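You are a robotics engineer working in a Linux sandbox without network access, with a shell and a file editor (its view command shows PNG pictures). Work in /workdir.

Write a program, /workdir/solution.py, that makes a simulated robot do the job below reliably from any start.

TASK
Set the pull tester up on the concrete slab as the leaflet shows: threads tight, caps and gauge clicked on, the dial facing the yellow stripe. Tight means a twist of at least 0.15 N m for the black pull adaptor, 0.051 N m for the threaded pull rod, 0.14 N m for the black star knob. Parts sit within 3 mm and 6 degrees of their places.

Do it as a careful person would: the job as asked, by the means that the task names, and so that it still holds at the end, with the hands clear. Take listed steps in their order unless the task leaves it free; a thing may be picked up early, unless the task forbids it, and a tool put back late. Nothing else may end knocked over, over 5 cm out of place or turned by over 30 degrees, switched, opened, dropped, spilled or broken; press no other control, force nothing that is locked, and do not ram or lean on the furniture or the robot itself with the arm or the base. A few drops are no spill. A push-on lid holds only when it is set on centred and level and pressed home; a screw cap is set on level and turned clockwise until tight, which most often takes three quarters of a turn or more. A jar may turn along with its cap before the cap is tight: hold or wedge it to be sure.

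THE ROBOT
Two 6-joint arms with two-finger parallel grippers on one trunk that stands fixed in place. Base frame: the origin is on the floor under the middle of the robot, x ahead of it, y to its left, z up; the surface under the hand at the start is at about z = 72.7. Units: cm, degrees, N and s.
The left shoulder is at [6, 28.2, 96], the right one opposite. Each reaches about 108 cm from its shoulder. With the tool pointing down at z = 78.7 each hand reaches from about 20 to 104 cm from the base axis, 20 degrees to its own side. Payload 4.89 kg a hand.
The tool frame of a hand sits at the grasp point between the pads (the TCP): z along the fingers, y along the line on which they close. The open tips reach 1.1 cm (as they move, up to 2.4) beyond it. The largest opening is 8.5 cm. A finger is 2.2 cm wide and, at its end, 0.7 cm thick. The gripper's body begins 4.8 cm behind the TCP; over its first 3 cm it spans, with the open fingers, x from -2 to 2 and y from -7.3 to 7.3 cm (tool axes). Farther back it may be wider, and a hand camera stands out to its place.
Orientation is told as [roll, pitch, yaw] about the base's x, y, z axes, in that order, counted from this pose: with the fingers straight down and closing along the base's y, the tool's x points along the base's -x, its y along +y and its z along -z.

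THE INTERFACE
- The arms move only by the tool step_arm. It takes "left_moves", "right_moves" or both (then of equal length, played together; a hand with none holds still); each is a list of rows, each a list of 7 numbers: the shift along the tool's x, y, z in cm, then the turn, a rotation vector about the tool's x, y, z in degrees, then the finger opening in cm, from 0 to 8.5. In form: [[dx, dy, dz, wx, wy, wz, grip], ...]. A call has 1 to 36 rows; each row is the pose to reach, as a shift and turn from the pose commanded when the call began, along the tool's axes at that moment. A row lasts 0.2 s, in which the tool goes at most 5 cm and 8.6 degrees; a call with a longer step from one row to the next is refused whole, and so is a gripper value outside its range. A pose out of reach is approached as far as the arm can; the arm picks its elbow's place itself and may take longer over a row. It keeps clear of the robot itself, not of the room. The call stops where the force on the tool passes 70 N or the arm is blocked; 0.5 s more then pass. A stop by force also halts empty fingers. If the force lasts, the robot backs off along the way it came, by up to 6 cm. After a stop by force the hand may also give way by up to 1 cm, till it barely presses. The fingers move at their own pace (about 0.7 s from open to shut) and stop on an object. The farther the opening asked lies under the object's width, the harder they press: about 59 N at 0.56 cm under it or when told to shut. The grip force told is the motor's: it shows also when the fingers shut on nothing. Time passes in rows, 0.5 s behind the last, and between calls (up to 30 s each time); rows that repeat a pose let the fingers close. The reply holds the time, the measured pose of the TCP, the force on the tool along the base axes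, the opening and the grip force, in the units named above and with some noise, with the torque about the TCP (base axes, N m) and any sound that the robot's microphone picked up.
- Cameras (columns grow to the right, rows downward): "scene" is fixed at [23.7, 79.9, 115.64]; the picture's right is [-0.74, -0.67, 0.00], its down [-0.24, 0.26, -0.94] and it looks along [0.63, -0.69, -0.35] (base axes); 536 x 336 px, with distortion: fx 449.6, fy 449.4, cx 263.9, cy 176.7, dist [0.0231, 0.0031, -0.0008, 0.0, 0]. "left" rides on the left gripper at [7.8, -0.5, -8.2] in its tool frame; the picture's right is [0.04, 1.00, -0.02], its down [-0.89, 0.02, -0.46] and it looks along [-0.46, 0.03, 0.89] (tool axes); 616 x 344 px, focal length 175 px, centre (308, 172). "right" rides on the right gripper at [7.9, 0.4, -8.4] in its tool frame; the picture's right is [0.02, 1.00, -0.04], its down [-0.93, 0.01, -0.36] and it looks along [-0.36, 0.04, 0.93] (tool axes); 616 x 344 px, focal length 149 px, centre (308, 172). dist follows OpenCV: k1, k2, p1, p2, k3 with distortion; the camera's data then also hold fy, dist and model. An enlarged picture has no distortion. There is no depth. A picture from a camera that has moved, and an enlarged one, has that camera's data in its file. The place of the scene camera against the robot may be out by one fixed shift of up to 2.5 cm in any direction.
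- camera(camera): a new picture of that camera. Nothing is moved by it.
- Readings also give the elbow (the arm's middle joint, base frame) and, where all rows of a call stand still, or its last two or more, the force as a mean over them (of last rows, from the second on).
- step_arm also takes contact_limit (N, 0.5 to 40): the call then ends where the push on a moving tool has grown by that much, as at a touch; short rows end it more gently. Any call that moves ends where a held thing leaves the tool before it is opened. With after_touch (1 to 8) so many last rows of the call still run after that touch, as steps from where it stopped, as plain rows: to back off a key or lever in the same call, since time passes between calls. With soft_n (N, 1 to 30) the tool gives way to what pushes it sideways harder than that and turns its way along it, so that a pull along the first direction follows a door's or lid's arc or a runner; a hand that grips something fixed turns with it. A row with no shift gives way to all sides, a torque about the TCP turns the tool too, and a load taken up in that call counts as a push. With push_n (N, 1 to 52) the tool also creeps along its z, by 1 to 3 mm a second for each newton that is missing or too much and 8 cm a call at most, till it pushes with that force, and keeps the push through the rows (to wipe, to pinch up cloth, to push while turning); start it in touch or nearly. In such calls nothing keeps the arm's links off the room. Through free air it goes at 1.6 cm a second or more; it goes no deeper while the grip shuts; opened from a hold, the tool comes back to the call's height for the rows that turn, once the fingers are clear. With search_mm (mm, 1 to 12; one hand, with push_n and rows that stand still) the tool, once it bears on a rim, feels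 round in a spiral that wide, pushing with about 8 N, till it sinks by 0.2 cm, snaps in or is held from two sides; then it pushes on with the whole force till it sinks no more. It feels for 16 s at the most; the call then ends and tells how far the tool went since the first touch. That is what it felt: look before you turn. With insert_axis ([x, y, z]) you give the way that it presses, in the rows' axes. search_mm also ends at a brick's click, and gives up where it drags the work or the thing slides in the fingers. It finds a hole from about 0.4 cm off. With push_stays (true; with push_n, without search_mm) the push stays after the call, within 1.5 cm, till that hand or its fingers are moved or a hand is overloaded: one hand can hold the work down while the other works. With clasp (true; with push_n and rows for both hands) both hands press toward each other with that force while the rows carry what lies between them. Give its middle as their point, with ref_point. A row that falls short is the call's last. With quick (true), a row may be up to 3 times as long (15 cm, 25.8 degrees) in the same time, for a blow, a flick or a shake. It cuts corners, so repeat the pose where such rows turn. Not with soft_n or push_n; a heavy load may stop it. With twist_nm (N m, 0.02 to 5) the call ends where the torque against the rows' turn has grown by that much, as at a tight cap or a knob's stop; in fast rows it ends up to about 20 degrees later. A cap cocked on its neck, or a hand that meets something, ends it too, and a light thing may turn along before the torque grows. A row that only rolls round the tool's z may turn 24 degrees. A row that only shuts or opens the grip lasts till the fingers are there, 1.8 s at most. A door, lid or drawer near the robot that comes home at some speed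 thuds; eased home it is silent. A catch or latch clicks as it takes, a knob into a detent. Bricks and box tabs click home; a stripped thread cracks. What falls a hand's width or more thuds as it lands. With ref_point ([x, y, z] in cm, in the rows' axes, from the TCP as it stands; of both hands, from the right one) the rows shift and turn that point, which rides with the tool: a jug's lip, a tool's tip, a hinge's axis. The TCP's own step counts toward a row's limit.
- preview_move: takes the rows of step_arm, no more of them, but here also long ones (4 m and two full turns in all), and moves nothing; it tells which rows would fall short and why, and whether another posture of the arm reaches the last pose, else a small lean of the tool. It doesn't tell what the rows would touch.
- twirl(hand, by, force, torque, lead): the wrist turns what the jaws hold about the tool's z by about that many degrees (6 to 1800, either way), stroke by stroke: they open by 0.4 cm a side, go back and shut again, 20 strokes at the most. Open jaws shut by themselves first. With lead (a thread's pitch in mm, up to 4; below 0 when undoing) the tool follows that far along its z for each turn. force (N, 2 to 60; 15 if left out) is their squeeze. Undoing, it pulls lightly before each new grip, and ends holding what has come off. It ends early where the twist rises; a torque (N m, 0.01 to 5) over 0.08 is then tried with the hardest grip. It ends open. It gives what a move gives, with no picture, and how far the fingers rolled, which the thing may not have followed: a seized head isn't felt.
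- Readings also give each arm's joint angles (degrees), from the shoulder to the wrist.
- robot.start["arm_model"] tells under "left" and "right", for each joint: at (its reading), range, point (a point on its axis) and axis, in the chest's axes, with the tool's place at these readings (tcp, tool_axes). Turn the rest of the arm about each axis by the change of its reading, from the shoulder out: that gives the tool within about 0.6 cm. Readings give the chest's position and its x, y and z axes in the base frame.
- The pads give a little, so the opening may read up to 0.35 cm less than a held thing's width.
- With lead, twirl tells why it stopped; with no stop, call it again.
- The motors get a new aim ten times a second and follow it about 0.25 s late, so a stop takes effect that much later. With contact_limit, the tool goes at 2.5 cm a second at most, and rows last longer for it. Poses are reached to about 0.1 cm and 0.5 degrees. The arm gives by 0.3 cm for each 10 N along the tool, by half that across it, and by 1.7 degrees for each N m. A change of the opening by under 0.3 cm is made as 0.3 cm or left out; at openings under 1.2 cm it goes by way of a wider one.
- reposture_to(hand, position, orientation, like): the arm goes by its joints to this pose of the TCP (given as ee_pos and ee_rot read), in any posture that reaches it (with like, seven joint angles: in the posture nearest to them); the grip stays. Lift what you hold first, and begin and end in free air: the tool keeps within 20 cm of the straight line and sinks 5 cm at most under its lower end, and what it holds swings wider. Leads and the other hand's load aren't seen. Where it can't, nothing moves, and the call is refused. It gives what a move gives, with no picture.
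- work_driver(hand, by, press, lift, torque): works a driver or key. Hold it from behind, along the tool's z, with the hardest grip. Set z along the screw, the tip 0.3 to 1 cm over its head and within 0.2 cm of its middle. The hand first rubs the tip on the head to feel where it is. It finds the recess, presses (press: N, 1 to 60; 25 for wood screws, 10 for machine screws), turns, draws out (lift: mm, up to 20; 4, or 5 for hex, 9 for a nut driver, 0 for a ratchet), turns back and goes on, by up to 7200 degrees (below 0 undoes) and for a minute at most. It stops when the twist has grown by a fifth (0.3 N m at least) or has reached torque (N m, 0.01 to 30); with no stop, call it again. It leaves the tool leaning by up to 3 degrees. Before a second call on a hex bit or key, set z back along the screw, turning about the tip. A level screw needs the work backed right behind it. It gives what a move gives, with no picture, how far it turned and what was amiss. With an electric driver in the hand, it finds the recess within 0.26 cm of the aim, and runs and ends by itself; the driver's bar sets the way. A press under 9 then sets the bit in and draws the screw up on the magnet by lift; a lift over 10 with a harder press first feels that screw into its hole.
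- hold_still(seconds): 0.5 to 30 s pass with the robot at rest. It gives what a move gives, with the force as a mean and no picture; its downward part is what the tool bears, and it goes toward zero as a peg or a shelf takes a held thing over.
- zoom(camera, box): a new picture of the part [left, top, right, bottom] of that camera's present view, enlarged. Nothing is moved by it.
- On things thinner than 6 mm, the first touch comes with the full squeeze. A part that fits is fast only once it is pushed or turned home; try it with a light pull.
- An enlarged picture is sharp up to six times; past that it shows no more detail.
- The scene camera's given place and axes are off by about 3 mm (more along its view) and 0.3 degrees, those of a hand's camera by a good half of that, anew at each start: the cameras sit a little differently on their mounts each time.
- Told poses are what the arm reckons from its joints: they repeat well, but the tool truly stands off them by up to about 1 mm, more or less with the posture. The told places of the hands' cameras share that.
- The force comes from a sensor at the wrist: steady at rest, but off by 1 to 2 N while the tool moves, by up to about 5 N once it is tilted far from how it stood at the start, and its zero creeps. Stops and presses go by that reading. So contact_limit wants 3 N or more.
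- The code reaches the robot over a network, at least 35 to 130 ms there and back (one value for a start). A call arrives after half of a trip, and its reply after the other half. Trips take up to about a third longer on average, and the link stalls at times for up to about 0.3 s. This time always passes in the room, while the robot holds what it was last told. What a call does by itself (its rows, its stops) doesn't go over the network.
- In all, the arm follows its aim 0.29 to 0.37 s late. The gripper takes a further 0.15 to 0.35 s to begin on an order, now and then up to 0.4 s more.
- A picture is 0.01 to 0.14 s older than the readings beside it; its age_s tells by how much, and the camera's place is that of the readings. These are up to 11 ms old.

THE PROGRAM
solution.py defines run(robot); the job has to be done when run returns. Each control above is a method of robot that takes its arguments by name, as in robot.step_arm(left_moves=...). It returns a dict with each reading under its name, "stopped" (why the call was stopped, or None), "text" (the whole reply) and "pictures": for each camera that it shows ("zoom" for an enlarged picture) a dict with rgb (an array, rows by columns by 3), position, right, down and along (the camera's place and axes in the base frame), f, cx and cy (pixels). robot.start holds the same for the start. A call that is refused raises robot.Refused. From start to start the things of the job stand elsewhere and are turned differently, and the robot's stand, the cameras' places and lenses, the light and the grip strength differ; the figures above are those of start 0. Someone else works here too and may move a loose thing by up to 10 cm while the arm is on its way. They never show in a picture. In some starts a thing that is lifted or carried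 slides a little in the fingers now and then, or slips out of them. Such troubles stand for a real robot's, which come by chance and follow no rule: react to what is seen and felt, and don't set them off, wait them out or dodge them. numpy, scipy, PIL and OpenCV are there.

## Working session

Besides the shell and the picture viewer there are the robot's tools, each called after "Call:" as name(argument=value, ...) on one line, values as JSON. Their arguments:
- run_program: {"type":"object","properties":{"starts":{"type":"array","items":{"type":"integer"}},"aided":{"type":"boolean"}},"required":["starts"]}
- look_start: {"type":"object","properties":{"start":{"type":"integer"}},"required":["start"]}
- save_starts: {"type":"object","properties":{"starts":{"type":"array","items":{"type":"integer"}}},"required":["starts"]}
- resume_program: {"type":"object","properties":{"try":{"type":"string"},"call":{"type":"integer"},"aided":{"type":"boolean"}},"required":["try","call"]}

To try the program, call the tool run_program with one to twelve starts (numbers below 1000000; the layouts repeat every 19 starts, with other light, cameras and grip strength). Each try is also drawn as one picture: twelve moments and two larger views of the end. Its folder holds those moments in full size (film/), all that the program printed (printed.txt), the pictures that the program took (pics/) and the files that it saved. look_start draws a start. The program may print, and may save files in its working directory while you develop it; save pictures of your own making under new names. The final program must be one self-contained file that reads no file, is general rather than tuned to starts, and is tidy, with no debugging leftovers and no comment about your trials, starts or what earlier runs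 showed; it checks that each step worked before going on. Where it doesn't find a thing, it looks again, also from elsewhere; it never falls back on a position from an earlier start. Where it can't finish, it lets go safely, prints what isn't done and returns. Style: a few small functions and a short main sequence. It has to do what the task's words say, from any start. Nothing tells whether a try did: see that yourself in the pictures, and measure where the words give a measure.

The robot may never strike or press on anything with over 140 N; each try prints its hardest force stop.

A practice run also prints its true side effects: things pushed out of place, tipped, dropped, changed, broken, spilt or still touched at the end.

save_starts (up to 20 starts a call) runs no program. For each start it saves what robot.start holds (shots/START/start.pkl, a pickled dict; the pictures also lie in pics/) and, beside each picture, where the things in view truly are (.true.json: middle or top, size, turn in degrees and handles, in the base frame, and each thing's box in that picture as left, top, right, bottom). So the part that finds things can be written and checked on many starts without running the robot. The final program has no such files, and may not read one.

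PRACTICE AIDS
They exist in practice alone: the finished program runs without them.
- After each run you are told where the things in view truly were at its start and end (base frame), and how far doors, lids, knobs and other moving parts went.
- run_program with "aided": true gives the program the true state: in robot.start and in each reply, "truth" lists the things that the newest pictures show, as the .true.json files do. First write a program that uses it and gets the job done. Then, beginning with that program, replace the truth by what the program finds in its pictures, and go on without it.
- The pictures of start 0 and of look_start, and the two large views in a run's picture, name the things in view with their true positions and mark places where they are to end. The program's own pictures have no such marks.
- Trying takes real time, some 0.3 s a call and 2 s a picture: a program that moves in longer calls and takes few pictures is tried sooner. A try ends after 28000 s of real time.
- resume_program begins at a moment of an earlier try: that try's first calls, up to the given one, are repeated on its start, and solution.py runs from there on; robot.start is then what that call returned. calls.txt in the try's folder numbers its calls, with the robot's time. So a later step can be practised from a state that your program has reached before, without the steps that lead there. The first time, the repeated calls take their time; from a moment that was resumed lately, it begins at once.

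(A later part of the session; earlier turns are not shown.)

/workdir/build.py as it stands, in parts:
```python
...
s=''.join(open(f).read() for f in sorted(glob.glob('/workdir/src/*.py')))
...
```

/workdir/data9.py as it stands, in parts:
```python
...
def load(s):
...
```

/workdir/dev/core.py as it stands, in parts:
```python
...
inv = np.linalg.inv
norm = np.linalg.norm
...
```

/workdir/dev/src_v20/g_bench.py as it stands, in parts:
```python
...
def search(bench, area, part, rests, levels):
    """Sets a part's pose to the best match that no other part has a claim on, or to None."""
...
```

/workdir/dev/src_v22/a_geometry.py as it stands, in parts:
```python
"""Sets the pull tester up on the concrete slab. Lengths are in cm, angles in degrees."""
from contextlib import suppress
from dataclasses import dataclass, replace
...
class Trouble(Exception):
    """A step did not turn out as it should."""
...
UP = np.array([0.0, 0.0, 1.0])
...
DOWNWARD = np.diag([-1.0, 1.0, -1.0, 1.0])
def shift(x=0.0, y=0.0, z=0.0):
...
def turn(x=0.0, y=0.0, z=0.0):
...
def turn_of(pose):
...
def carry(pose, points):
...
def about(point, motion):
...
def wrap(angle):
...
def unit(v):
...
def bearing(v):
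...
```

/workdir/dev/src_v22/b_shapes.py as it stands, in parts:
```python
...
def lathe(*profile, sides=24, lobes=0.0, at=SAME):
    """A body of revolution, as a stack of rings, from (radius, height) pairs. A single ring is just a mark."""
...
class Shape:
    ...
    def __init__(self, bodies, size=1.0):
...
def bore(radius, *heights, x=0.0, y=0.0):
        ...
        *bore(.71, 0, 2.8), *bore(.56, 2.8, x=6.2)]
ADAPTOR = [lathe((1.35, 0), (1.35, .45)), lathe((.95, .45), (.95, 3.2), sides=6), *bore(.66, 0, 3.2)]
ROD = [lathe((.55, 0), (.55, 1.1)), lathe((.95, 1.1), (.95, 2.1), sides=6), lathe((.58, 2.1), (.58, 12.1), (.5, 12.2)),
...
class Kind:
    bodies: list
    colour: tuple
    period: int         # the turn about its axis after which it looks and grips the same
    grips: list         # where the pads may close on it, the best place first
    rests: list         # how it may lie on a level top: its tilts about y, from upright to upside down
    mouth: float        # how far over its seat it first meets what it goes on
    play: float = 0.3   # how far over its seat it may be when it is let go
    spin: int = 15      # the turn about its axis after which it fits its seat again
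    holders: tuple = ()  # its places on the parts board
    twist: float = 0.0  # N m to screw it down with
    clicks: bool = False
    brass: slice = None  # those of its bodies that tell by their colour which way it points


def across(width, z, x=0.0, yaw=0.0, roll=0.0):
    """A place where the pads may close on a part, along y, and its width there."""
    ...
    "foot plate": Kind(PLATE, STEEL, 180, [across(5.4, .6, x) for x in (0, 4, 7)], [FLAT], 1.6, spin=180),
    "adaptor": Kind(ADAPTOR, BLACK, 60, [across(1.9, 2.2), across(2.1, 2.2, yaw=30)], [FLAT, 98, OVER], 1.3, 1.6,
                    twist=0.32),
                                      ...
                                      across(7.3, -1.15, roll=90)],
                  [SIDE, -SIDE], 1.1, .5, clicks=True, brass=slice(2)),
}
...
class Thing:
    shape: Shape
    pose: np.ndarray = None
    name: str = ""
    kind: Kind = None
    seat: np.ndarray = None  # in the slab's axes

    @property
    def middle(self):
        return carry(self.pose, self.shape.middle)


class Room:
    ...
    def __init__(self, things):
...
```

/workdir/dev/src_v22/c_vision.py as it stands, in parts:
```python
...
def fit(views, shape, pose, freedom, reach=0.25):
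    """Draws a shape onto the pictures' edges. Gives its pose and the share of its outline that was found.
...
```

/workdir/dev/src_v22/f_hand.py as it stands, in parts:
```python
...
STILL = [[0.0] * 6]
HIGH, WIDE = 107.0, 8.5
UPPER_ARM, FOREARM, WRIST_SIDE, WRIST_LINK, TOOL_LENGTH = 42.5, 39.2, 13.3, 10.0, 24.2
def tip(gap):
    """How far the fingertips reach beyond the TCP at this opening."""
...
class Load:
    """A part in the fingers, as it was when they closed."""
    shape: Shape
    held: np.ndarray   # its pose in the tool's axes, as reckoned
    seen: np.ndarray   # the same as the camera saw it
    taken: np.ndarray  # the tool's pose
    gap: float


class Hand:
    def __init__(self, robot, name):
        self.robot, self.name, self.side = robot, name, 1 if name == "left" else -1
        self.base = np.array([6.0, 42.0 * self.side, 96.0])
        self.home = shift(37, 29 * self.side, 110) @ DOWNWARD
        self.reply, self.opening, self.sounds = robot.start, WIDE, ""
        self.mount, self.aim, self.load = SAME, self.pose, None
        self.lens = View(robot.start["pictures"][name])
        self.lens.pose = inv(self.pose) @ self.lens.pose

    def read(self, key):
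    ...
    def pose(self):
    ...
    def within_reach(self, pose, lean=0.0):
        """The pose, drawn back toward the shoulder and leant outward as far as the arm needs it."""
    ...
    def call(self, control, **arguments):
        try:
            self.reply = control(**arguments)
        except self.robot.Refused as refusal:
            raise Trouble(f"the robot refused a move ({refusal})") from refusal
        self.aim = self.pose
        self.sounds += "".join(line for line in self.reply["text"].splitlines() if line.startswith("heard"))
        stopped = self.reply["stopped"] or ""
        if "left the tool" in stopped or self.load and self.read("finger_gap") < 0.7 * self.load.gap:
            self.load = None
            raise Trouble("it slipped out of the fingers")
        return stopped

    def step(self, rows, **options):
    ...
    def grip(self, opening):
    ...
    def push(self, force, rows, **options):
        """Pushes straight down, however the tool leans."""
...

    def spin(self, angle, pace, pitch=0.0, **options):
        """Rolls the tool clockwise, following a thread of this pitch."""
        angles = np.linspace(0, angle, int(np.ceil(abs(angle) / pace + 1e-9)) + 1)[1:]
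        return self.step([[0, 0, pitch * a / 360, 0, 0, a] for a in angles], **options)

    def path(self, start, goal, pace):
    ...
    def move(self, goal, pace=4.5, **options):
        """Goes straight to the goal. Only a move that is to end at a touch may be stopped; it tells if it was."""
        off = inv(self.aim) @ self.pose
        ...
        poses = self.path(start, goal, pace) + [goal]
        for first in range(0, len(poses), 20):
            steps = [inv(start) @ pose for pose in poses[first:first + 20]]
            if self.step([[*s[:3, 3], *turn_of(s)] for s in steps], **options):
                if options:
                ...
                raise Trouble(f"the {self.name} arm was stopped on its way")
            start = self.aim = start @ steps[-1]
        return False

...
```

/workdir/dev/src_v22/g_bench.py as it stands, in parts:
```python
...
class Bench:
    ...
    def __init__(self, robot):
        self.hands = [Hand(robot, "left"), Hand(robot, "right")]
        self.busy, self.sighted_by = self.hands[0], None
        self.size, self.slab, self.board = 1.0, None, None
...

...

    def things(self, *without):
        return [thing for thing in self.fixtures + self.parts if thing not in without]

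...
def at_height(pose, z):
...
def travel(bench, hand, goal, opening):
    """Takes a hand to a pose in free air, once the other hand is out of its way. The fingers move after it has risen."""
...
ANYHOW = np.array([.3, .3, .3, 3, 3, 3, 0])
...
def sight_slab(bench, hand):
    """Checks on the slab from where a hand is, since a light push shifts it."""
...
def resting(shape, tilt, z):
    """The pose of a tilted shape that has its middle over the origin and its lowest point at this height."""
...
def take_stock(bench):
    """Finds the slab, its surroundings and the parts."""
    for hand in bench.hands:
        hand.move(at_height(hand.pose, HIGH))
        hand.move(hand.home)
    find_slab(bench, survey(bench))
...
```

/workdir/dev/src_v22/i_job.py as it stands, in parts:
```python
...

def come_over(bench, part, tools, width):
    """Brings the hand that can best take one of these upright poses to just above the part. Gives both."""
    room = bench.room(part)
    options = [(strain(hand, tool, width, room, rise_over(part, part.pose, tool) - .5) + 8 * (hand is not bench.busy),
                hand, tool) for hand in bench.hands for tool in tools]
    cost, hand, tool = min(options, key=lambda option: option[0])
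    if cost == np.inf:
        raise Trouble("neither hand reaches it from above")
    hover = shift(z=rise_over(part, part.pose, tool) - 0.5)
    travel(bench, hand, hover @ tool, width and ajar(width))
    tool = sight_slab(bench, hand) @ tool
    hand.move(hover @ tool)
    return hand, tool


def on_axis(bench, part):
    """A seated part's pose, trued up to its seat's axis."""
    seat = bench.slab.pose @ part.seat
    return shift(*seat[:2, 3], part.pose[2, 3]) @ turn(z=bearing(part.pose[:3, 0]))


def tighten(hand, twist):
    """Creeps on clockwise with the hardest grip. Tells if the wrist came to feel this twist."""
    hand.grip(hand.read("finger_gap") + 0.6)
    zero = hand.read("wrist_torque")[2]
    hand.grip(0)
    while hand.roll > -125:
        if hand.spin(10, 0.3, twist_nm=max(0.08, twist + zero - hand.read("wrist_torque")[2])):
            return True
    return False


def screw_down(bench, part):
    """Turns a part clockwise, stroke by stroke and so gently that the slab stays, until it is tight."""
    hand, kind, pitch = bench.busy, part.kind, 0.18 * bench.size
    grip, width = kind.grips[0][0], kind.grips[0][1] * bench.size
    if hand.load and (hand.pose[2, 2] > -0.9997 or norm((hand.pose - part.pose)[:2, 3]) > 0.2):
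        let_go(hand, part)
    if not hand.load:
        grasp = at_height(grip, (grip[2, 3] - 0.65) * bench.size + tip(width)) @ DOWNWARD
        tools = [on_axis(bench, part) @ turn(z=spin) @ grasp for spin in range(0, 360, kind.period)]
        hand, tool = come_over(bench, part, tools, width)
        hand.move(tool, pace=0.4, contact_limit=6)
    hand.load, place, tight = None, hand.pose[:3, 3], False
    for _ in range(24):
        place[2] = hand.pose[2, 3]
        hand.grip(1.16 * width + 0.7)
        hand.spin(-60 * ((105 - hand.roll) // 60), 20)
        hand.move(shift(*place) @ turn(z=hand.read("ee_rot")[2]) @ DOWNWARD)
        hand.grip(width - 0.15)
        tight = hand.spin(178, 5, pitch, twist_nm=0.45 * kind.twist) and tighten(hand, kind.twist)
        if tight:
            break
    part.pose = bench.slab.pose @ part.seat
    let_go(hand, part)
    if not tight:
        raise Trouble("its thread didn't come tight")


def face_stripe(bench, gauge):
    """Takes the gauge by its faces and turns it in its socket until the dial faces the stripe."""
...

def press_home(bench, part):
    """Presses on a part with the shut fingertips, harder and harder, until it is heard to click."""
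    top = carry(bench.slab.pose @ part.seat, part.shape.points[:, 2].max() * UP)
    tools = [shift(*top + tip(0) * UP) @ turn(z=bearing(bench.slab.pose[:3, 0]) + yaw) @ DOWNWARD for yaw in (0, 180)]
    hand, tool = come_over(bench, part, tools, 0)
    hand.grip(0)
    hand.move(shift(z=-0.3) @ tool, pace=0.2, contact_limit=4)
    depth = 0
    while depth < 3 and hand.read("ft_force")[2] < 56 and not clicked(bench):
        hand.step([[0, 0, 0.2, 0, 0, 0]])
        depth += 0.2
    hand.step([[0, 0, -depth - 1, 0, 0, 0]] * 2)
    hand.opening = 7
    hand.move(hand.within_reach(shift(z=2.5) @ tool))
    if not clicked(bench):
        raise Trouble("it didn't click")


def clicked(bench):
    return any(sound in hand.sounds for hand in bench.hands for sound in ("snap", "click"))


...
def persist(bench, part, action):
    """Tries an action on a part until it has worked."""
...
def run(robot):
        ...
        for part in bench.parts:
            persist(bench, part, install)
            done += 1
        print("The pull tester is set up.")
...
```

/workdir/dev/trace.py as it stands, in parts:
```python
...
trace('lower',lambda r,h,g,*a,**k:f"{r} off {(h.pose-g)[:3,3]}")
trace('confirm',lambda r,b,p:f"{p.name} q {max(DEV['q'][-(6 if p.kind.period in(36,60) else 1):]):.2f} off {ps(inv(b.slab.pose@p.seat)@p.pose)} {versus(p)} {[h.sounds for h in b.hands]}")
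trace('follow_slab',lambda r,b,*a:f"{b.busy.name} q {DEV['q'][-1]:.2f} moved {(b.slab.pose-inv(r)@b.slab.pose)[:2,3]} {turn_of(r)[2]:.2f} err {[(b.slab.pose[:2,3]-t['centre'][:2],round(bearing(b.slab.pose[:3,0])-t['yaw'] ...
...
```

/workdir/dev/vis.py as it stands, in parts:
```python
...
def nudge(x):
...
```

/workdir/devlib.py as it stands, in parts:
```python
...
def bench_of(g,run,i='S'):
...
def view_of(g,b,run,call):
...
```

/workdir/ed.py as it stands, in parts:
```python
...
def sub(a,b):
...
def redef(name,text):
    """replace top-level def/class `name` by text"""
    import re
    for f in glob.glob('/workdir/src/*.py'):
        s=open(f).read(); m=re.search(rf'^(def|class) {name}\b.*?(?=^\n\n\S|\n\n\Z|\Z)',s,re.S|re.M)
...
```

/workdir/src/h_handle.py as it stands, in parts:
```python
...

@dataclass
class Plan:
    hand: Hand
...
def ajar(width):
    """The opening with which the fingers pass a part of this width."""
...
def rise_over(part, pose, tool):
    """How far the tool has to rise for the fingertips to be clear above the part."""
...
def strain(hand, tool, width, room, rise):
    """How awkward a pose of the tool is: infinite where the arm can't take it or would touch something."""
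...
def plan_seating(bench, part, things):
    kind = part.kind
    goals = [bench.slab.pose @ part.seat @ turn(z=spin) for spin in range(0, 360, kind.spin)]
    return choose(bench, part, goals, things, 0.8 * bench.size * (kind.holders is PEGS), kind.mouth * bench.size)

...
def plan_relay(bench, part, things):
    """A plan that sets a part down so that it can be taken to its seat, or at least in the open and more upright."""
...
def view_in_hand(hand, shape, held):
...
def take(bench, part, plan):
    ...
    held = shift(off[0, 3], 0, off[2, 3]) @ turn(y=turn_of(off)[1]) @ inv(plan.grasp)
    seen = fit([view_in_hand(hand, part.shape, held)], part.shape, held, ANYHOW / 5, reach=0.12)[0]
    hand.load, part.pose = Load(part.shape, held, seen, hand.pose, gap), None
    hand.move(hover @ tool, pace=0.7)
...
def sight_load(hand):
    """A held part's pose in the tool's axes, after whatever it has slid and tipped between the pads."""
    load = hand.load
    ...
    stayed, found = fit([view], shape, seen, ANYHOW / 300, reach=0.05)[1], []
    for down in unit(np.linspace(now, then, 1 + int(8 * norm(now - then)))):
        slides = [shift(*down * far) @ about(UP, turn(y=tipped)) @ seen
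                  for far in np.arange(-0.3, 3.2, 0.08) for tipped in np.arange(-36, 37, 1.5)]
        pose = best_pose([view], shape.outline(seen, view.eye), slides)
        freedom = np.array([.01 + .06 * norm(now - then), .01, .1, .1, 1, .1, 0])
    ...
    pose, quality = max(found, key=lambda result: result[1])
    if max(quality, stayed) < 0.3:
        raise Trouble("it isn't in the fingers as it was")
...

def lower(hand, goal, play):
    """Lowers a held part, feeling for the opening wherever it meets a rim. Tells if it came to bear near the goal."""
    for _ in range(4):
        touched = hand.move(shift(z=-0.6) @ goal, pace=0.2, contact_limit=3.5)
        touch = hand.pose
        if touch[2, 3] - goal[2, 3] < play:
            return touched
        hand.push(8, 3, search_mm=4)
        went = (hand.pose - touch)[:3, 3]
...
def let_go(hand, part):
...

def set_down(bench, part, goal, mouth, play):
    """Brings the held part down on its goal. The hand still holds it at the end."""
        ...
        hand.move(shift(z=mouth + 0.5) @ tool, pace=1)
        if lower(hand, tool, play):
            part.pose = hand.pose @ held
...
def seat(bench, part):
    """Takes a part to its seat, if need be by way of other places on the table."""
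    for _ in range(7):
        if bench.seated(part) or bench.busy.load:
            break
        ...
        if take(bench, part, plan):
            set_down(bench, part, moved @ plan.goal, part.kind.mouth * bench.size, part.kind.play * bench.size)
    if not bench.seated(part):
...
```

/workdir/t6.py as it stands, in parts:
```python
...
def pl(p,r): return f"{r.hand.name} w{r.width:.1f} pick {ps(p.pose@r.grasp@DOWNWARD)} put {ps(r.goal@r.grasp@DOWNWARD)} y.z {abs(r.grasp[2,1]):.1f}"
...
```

```bash
cd /workdir
grep -h "^  sight_load \[" runs/02[12]*/log.txt | python3 -c "
import sys,re
import numpy as np
R=[]
for l in sys.stdin:
    m=re.search(r'\] (.*) q \[([^\]]*)\]',l); q=np.array(m.group(2).split(),float); R.append((round(max(q[1:])/q[0],2),m.group(1),q))
R.sort(key=lambda r:r[0]); print(len(R)); [print(r) for r in R[:12]]"
cat > e4.py <<'E'
from ed import *
# sounds shared by both hands
sub('''    def __init__(self, robot, name):
        self.robot, self.name''','''    def __init__(self, robot, name, sounds):
        self.robot, self.name''')
sub('robot.start, WIDE, ""','robot.start, WIDE, sounds')
sub('''        self.sounds += "".join(line for line in self.reply["text"].splitlines() if line.startswith("heard"))
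''','''        for line in self.reply["text"].splitlines():
            if line.startswith("heard"):
                self.sounds += re.findall("snap|click|pop", line)
''')
sub('''from contextlib import suppress''','''import re
from contextlib import suppress''')
sub('''        self.hands = [Hand(robot, "left"), Hand(robot, "right")]
''','''        self.sounds = []
        self.hands = [Hand(robot, name, self.sounds) for name in ("left", "right")]
''')
sub('''    def things(self, *without):''','''    @property
    def clicked(self):
        return self.sounds[-1:] in (["snap"], ["click"])

    def things(self, *without):''')
redef('clicked','')
sub('''    for hand in bench.hands:
        hand.sounds = ""
''','')
sub('''            persist(bench, part, install)
''','''            bench.sounds.clear()
            persist(bench, part, install)
''')
sub("{[h.sounds for h in b.hands]}","{b.sounds}")
# turning about an upright axis
sub('''    def spin(self, angle, pace, pitch=0.0, **options):
        """Rolls the tool clockwise, following a thread of this pitch."""
        angles = np.linspace(0, angle, int(np.ceil(abs(angle) / pace + 1e-9)) + 1)[1:]
        return self.step([[0, 0, pitch * a / 360, 0, 0, a] for a in angles], **options)
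''','''    def nudge(self, down):
        """Shifts the aim so that the push on what the tool touches grows straight down. The arm is stiffer sideways."""
        self.step([[*-down * self.pose[2, :3] * (.5, .5, 1), 0, 0, 0]])

    def spin(self, axis, angle, pace, pitch=0.0, **options):
        """Turns the tool clockwise about an upright axis, following a thread of this pitch."""
        angles = np.linspace(0, angle, int(abs(angle) / pace) + 2)[1:]
        poses = [about(axis, shift(z=-pitch * a / 360) @ turn(z=-a)) @ self.pose for a in angles]
        return self.step(rows_from(self.pose, poses), **options)
''')
sub('''            steps = [inv(start) @ pose for pose in poses[first:first + 20]]
            if self.step([[*s[:3, 3], *turn_of(s)] for s in steps], **options):''','''            stretch = poses[first:first + 20]
            if self.step(rows_from(start, stretch), **options):''')
sub("start = self.aim = start @ steps[-1]","start = self.aim = stretch[-1]")
sub('''@dataclass
class Load:''','''def rows_from(start, poses):
    return [[*step[:3, 3], *turn_of(step)] for step in inv(start) @ poses]


@dataclass
class Load:''')
# adaptor rests on a flat
sub("lathe((.95, .45), (.95, 3.2), sides=6), *bore(.66, 0, 3.2)]","lathe((.95, .45), (.95, 3.2), sides=6, at=turn(z=30)), *bore(.66, 0, 3.2)]")
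sub("[across(1.9, 2.2), across(2.1, 2.2, yaw=30)]","[across(1.9, 2.2, yaw=30), across(2.1, 2.2)]")
redef('grasps','''
def span(shape, grasp, width):
    """How wide a shape is between the pads."""
    x, y, z = carry(inv(grasp), shape.points).T
    return 2 * abs(y[(abs(x) < 1.2) & (z < tip(width) + 0.1)]).max(initial=width / 2)


def grasps(part, size):
    """Ways to hold a part, each with a cost for a poor or shallow grip, and with its width."""
    for rank, (place, width) in enumerate(part.kind.grips):
        place, width = shift(*place[:3, 3] * (size - 1)) @ place, width * size
        flips = (0, 180) if place[0, 3] or part.kind.period == 360 else [0]
        widest = span(part.shape, place @ shift(z=tip(width) - size) @ DOWNWARD, width) + 0.3
        for flip, tilt, depth in product(flips, range(-180, 180, 5), (1.4, .88, .65, .45, .25, .08)):
            grasp = place @ turn(z=flip) @ turn(y=tilt) @ shift(z=tip(width) - depth * size) @ DOWNWARD
            if span(part.shape, grasp, width) < widest:
                yield 6 * rank - 12 * np.log(depth / 1.4), grasp, width
''')
sub('''    for down in unit(np.linspace(now, then, 1 + int(8 * norm(now - then)))):
        slides = [shift(*down * far) @ about(UP, turn(y=tipped)) @ seen
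                  for far in np.arange(-0.3, 3.2, 0.08) for tipped in np.arange(-36, 37, 1.5)]
''','''    downs = unit(np.linspace(now, then, 1 + int(8 * norm(now - then))))
    for way, least in [(UP, -2.2), *((down, -0.3) for down in downs)]:
        slides = [shift(*way * far) @ about(UP, turn(y=tipped)) @ seen
                  for far in np.arange(least, 3.2, 0.08) for tipped in np.arange(-36, 37, 1.5)]
''')
sub('''    """A held part's pose in the tool's axes, after whatever it has slid and tipped between the pads."""''',
'''    """A held part's pose in the tool's axes. It may have tipped, sunk by its weight, or been squeezed along the pads."""''')
# gauge: stop short
sub('''    clicks: bool = False
''','''    clicks: bool = False
    short: float = 0.0  # how far over its seat it is let go, so that it can't click before it has been turned
''')
sub("clicks=True, brass=slice(2))","clicks=True, short=0.3, brass=slice(2))")
sub("def lower(hand, goal, play):","def lower(hand, goal, play, short):")
sub("touched = hand.move(shift(z=-0.6) @ goal, pace=0.2, contact_limit=3.5)\n        touch =","touched = hand.move(shift(z=short or -0.6) @ goal, pace=0.2, contact_limit=8 if short else 3.5)\n        touch =")
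sub("            return touched\n","            return touched or short > 0\n")
sub("def set_down(bench, part, goal, mouth, play):","def set_down(bench, part, goal, mouth, play, short=0.0):")
sub("if lower(hand, tool, play):","if lower(hand, tool, play, short):")
sub('''    for _ in range(7):
        if bench.seated''','''    kind = part.kind
    for _ in range(7):
        if bench.seated''')
sub("part.kind.mouth * bench.size, part.kind.play * bench.size)","kind.mouth * bench.size, kind.play * bench.size, kind.short)")
redef('come_over','''
def come_over(bench, part, tools, width):
    """Brings the hand that can best take one of these poses to just above the part. Gives both."""
    room = bench.room(part)
    options = [(strain(hand, tool, width, room, rise_over(part, part.pose, tool) - .5) + 8 * (hand is not bench.busy),
                hand, tool) for hand in bench.hands for tool in tools]
    cost, hand, tool = min(options, key=lambda option: option[0])
    if cost == np.inf:
        raise Trouble("neither hand reaches it from above")
    hover = shift(z=rise_over(part, part.pose, tool) - 0.5)
    travel(bench, hand, hover @ tool, width and ajar(width))
    tool = sight_slab(bench, hand) @ tool
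    hand.move(hover @ tool)
    return hand, tool


def reach_around(bench, part, places, width):
    """Lowers open fingers around a seated part, leaning only where the reach asks for it. Gives the hand."""
    seat = bench.slab.pose @ part.seat
    trued = shift(*seat[:2, 3], part.pose[2, 3]) @ turn(z=bearing(part.pose[:3, 0]))
    tools = [trued @ place @ turn(y=lean) @ shift(z=tip(width) - 0.65 * bench.size) @ DOWNWARD
             for place in places for lean in (0, -20)]
    hand, tool = come_over(bench, part, tools, width)
    hand.move(tool, pace=0.4, contact_limit=6)
    return hand


def sweep_of(hand):
    """How far a hand can turn a part in one stroke."""
    return 180 if hand.pose[2, 2] < -0.99 else 60
''')
redef('on_axis','')
redef('tighten','''
def tighten(hand, axis, twist):
    """Creeps on clockwise with the hardest grip. Tells if the wrist came to feel this twist."""
    hand.grip(hand.read("finger_gap") + 0.6)
    zero = hand.read("wrist_torque")[2]
    hand.grip(0)
    while hand.roll > -0.45 * sweep_of(hand) - 45:
        if hand.spin(axis, 10, 0.3, twist_nm=max(0.08, twist + zero - hand.read("wrist_torque")[2])):
            return True
    return False
''')
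redef('screw_down','''
def screw_down(bench, part):
    """Turns a part clockwise, stroke by stroke and so gently that the slab stays, until it is tight."""
    hand, kind, pitch = bench.busy, part.kind, 0.18 * bench.size
    place, width = kind.grips[0][0], kind.grips[0][1] * bench.size
    if hand.load and (hand.pose[2, 2] > -0.9997 or norm((hand.pose - part.pose)[:2, 3]) > 0.2):
        let_go(hand, part)
    if not hand.load:
        places = [turn(z=spin) @ at_height(place, place[2, 3] * bench.size) for spin in range(0, 360, kind.period)]
        hand = reach_around(bench, part, places, width)
    hand.load, sweep, tight = None, sweep_of(hand), False
    first = hand.pose if sweep < 180 else shift(*hand.pose[:3, 3]) @ turn(z=hand.read("ee_rot")[2]) @ DOWNWARD
    axis = carry(first, (tip(width) - 0.65 * bench.size) * UP)
    for _ in range(4320 // sweep):
        depth = hand.pose[2, 3]
        hand.grip(1.16 * width + 0.7)
        hand.spin(axis, -60 * ((0.4 * sweep + 33 - hand.roll) // 60), 8)
        turned = bearing(hand.pose[:3, 1]) - bearing(first[:3, 1])
        hand.move(at_height(about(axis, turn(z=turned)) @ first, depth))
        hand.grip(width - 0.15)
        tight = hand.spin(axis, sweep - 2, 5, pitch, twist_nm=0.45 * kind.twist) and tighten(hand, axis, kind.twist)
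        if tight:
            break
    part.pose = bench.slab.pose @ part.seat
    let_go(hand, part)
    if not tight:
        raise Trouble("its thread didn't come tight")
''')
redef('face_stripe','''
def ease_up(hand):
    """Lifts the held gauge a little in its socket, pulling it off its catch if it has clicked in too early."""
    start, zero, pulled = hand.pose, hand.read("ft_force")[2], 0
    while pulled < 0.3 or 3 < zero - hand.read("ft_force")[2] < 45 and pulled < 2.2:
        hand.nudge(-0.15)
        pulled += 0.15
    free = zero - hand.read("ft_force")[2] < 3
    if not free:
        hand.nudge(pulled)
    if not (free and lower(hand, start, 0.5, 0.25)):
        raise Trouble("it sits fast in its socket")


def face_stripe(bench, gauge):
    """Takes the gauge by its faces and turns it in its socket until the dial faces the stripe."""
    places = [shift(z=0.65 * bench.size) @ turn(z=side) for side in (90, -90)]
    for _ in range(4):
        wanted = wrap(bearing((bench.slab.pose @ gauge.seat)[:3, 0]) - bearing(gauge.pose[:3, 0]))
        if abs(wanted) < 2:
            return
        hand = reach_around(bench, gauge, places, 2.2 * bench.size)
        hand.grip(0)
        ease_up(hand)
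        angle = np.clip(hand.roll + wanted, -0.9 * sweep_of(hand), 0.9 * sweep_of(hand)) - hand.roll
        hand.spin(gauge.pose[:3, 3], -angle, 6)
        gauge.pose = about(gauge.pose[:3, 3], turn(z=angle)) @ gauge.pose
        let_go(hand, gauge)
    raise Trouble("its dial doesn't come round to the stripe")
''')
redef('press_home','''
def press_home(bench, part):
    """Presses on a part with the shut fingertips, harder and harder, until it is heard to click."""
    top = bench.slab.pose @ part.seat @ shift(z=part.shape.points[:, 2].max())
    tools = [top @ turn(z=yaw) @ turn(y=lean) @ shift(bool(lean), 0, tip(0)) @ DOWNWARD
             for yaw in range(0, 360, 30) for lean in (0, -10, -20, -30)]
    hand, tool = come_over(bench, part, tools, 0)
    hand.grip(0)
    hand.move(shift(z=-0.3) @ tool, pace=0.2, contact_limit=4)
    cocked, depth = hand.pose[2, 3] - tool[2, 3] > 0.47, 0
    if cocked:
        hand.push(8, 3, search_mm=5)
    while depth < 3.4 and hand.read("ft_force")[2] < 56 and not (cocked or bench.clicked):
        hand.nudge(0.2)
        depth += 0.2
    hand.nudge(-depth - 1)
    hand.opening = 7
    hand.move(hand.within_reach(shift(z=2.5) @ tool))
    if not bench.clicked:
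        raise Trouble("it sat cocked and was rubbed to settle it" if cocked else "it didn't click")
''')
E
python3 e4.py && python3 build.py && grep -n "rows_from\|on_axis\|clicked" src/*.py
```

```text
124
(np.float64(0.63), 'cap', array([0.75, 0.36, 0.47]))
(np.float64(0.85), 'gauge', array([0.79, 0.67, 0.67]))
(np.float64(0.89), 'cap', array([0.76, 0.44, 0.68]))
(np.float64(0.89), 'washer', array([0.83, 0.71, 0.74]))
(np.float64(0.9), 'gauge', array([0.69, 0.43, 0.62]))
(np.float64(0.91), 'star knob', array([0.7 , 0.63, 0.64]))
(np.float64(0.91), 'washer', array([0.9 , 0.81, 0.82]))
(np.float64(0.92), 'washer', array([0.88, 0.74, 0.81]))
(np.float64(0.92), 'gauge', array([0.78, 0.69, 0.72]))
(np.float64(0.92), 'load cell', array([0.79, 0.67, 0.73]))
(np.float64(0.92), 'washer', array([0.86, 0.65, 0.79]))
(np.float64(0.92), 'bridge', array([0.61, 0.46, 0.56]))
src/f_hand.py:13:def rows_from(start, poses):
src/f_hand.py:126:        return self.step(rows_from(self.pose, poses), **options)
src/f_hand.py:147:            if self.step(rows_from(start, stretch), **options):
src/g_bench.py:19:    def clicked(self):
src/i_job.py:74:    """Lifts the held gauge a little in its socket, pulling it off its catch if it has clicked in too early."""
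src/i_job.py:114:    while depth < 3.4 and hand.read("ft_force")[2] < 56 and not (cocked or bench.clicked):
src/i_job.py:120:    if not bench.clicked:
```

```bash
cd /workdir && cat > e4.py <<'E'
from ed import *
sub('''    def spin(self, axis, angle, pace, pitch=0.0, **options):
        """Turns the tool clockwise about an upright axis, following a thread of this pitch."""
        angles = np.linspace(0, angle, int(abs(angle) / pace) + 2)[1:]
        poses = [about(axis, shift(z=-pitch * a / 360) @ turn(z=-a)) @ self.pose for a in angles]
''','''    def spin(self, angle, pace, pitch=0.0, **options):
        """Turns what the pads hold clockwise, following an upright thread of this pitch."""
        angles = np.linspace(0, angle, int(abs(angle) / pace) + 2)[1:]
        poses = [shift(z=-pitch * a / 360) @ swivelled(self.pose, -a) for a in angles]
''')
sub('''def rows_from(start, poses):''','''def swivelled(tool, angle):
    """A pose of the tool, turned about the vertical through the ends of the pads."""
    return about(carry(tool, PINCH * UP), turn(z=angle)) @ tool


def rows_from(start, poses):''')
sub("HIGH, WIDE = 107.0, 8.5","HIGH, WIDE, PINCH = 107.0, 8.5, 1.6")
sub("@ shift(z=tip(width) - 0.65 * bench.size) @ DOWNWARD\n             for place in places for lean in (0, -20)]","@ shift(z=PINCH) @ DOWNWARD for place in places for lean in (0, -20)]")
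sub("def tighten(hand, axis, twist):","def tighten(hand, twist):")
sub("hand.spin(axis, 10, 0.3,","hand.spin(10, 0.3,")
sub('''    axis = carry(first, (tip(width) - 0.65 * bench.size) * UP)
''','')
sub('''        hand.spin(axis, -60 * ((0.4 * sweep + 33 - hand.roll) // 60), 8)
        turned = bearing(hand.pose[:3, 1]) - bearing(first[:3, 1])
        hand.move(at_height(about(axis, turn(z=turned)) @ first, depth))
''','''        turned, back = bearing(hand.pose[:3, 1]) - bearing(first[:3, 1]), (0.4 * sweep + 33 - hand.roll) // 60 * 60
        hand.move(at_height(swivelled(first, turned + back), depth))
''')
sub("hand.spin(axis, sweep - 2, 5, pitch, twist_nm=0.45 * kind.twist) and tighten(hand, axis, kind.twist)","hand.spin(sweep - 2, 5, pitch, twist_nm=0.45 * kind.twist) and tighten(hand, kind.twist)")
sub("hand.spin(gauge.pose[:3, 3], -angle, 6)","hand.spin(-angle, 6)")
sub("shift(bool(lean), 0, tip(0))","shift(1.0 if lean else 0.0, 0, tip(0))")
sub("shift(z=0.65 * bench.size) @ turn(z=side)","shift(z=0.7) @ turn(z=side)")
sub('''    taken: np.ndarray  # the tool's pose
''','''    quality: float     # how well the camera saw it
    taken: np.ndarray  # the tool's pose
''')
sub("seen = fit([view_in_hand(hand, part.shape, held)], part.shape, held, ANYHOW / 5, reach=0.12)[0]","seen, quality = fit([view_in_hand(hand, part.shape, held)], part.shape, held, ANYHOW / 5, reach=0.12)")
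sub("Load(part.shape, held, seen, hand.pose, gap)","Load(part.shape, held, seen, quality, hand.pose, gap)")
sub("    if max(quality, stayed) < 0.3:","    if max(quality, stayed) < max(0.3, 0.72 * load.quality):")
E
python3 e4.py && python3 build.py && cat > t16.py <<'E'
from t6 import *
run='022_start2'; b=bench_of(g,run,7); h=b.hands[0]; p=b.parts[7]
def setpose(pos,rot): h.reply=dict(h.reply,left_ee_pos=pos,left_ee_rot=rot)
setpose([57.16,-16.5,76.42],[0.0,-0.1,-40.1]); h.look=lambda *a:view_of(g,b,run,412)
held=inv(shift(z=2.52)@DOWNWARD)
seen,q=fit([view_in_hand(h,p.shape,held)],p.shape,held,ANYHOW/5,reach=.12); print(q)
h.load=Load(p.shape,held,seen,q,h.pose,2.36)
setpose([70.52,4.06,94.32],[0.2,-0.1,-19.8]); h.look=lambda *a:view_of(g,b,run,416)
t=time.time(); r=sight_load(h); print(carry(r,p.shape.middle)-carry(held,p.shape.middle),turn_of(r@inv(held)),time.time()-t)
# lying adaptor of start 12
b=bench_of(g,'022_start12',1); p=b.parts[1]
p.pose=shift(45.9,-51.3,b.table)@turn(z=-60)@resting(p.shape,98,0); t=time.time()
r=plan_seating(b,p,b.things(p)); print(r and pl(p,r))
r=plan_relay(b,p,b.things(p)); print(r and pl(p,r)); p.pose=r.goal
r=plan_seating(b,p,b.things(p)); print(r and pl(p,r),time.time()-t)
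E
python3 t16.py; (python3 t6.py 0 1 2 3 4 5 6 7 8 > o1 & python3 t6.py 9 10 11 12 13 14 15 16 17 18 > o2; wait); cat o1 o2 | grep -v "^  seat" | cut -c1-60 | tr '\n' ' ' | sed 's/--/\n--/g' | cut -c1-230
```

```text
0.7535542696944815
[-0.007  0.004 -1.489] [-0.01   0.298  0.002] 0.4838535785675049
None
right w2.2 pick [ 46.2 -51.8  74.9] yaw -60 tilt 2 put [28.5 -7.7 74.9] yaw 30 tilt 2 y.z 0.0
left w2.2 pick [29.6 -7.1 75.4] yaw 30 tilt 33 put [44.2  2.1 82. ] yaw -18 tilt 65 y.z 0.0 4.396032094955444

-- 0 [85.   8.4 78.8] yaw -84 tilt 0   EARLY   relay cap left w2.2 pick [104.3   7.3  75.2] yaw 154 tilt    relay gauge right w5.1 pick [104.9 -13.5  75. ] yaw -135 t   cpu 58 
-- 1 [57.7 -8.4 78.4] yaw -61 tilt 0   cpu 3 
-- 2 [67.3 10.7 79.4] yaw -65 tilt 0   relay gauge right w5.4 pick [ 69.  -40.6  75.1] yaw 24 til   cpu 12 
-- 3 [59.4  8.2 78.1] yaw -55 tilt 0   cpu 4 
-- 4 [65.   5.7 79.6] yaw -79 tilt 0   cpu 5 
-- 5 [69.2  9.2 78.7] yaw -112 tilt 0   relay gauge right w4.6 pick [ 72.3 -37.1  75.5] yaw -40 ti   cpu 11 
-- 6 [66.1  4.5 80. ] yaw -84 tilt 0   relay gauge right w5.3 pick [ 62.1 -42.5  75.8] yaw -44 ti   cpu 12 
-- 7 [63.3  7.2 78.5] yaw -75 tilt 0   cpu 3 
-- 8 [71.6  0.  78.9] yaw -126 tilt 0   cpu 4 
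-- 9 [84.2  6.1 79.1] yaw -76 tilt 0   relay gauge right w5.4 pick [ 98.6 -22.4  74.8] yaw 33 til   cpu 20 
-- 10 [73.5 15.4 79.9] yaw -73 tilt 0   relay gauge right w5.2 pick [ 79.1 -33.3  75.9] yaw 44 til   cpu 16 
-- 11 [43.6  9.5 78.3] yaw -99 tilt 0   relay cap right w2.1 pick [ 34.7 -36.7  75.3] yaw -17 tilt   missing cap   relay gauge right w4.7 pick [ 28.  -27.4  75.1] yaw 54 til   cpu 25 
-- 12 [46.2  1.4 78.7] yaw -93 tilt 0   relay gauge right w5.3 pick [ 34.2 -22.9  75.5] yaw 62 til   cpu 10 
-- 13 [76.2  7.2 80. ] yaw -92 tilt 0   EARLY   relay gauge left w5.3 pick [91.2  1.7 76. ] yaw -161 tilt    cpu 19 
-- 14 [61.9 -9.  80. ] yaw -92 tilt 0   cpu 3 
-- 15 [75.1 -3.5 79.4] yaw -93 tilt 0   cpu 4 
-- 16 [66.  10.1 79.8] yaw -66 tilt 0   cpu 4 
-- 17 [62.3 11.3 77.8] yaw -132 tilt 0   cpu 4 
-- 18 [60.3  5.2 79.5] yaw -49 tilt 0   cpu 3 
```

```bash
cd /workdir && python3 build.py && rm -rf dev/src_v26 && cp -r src dev/src_v26
```

```text
(no output)
```

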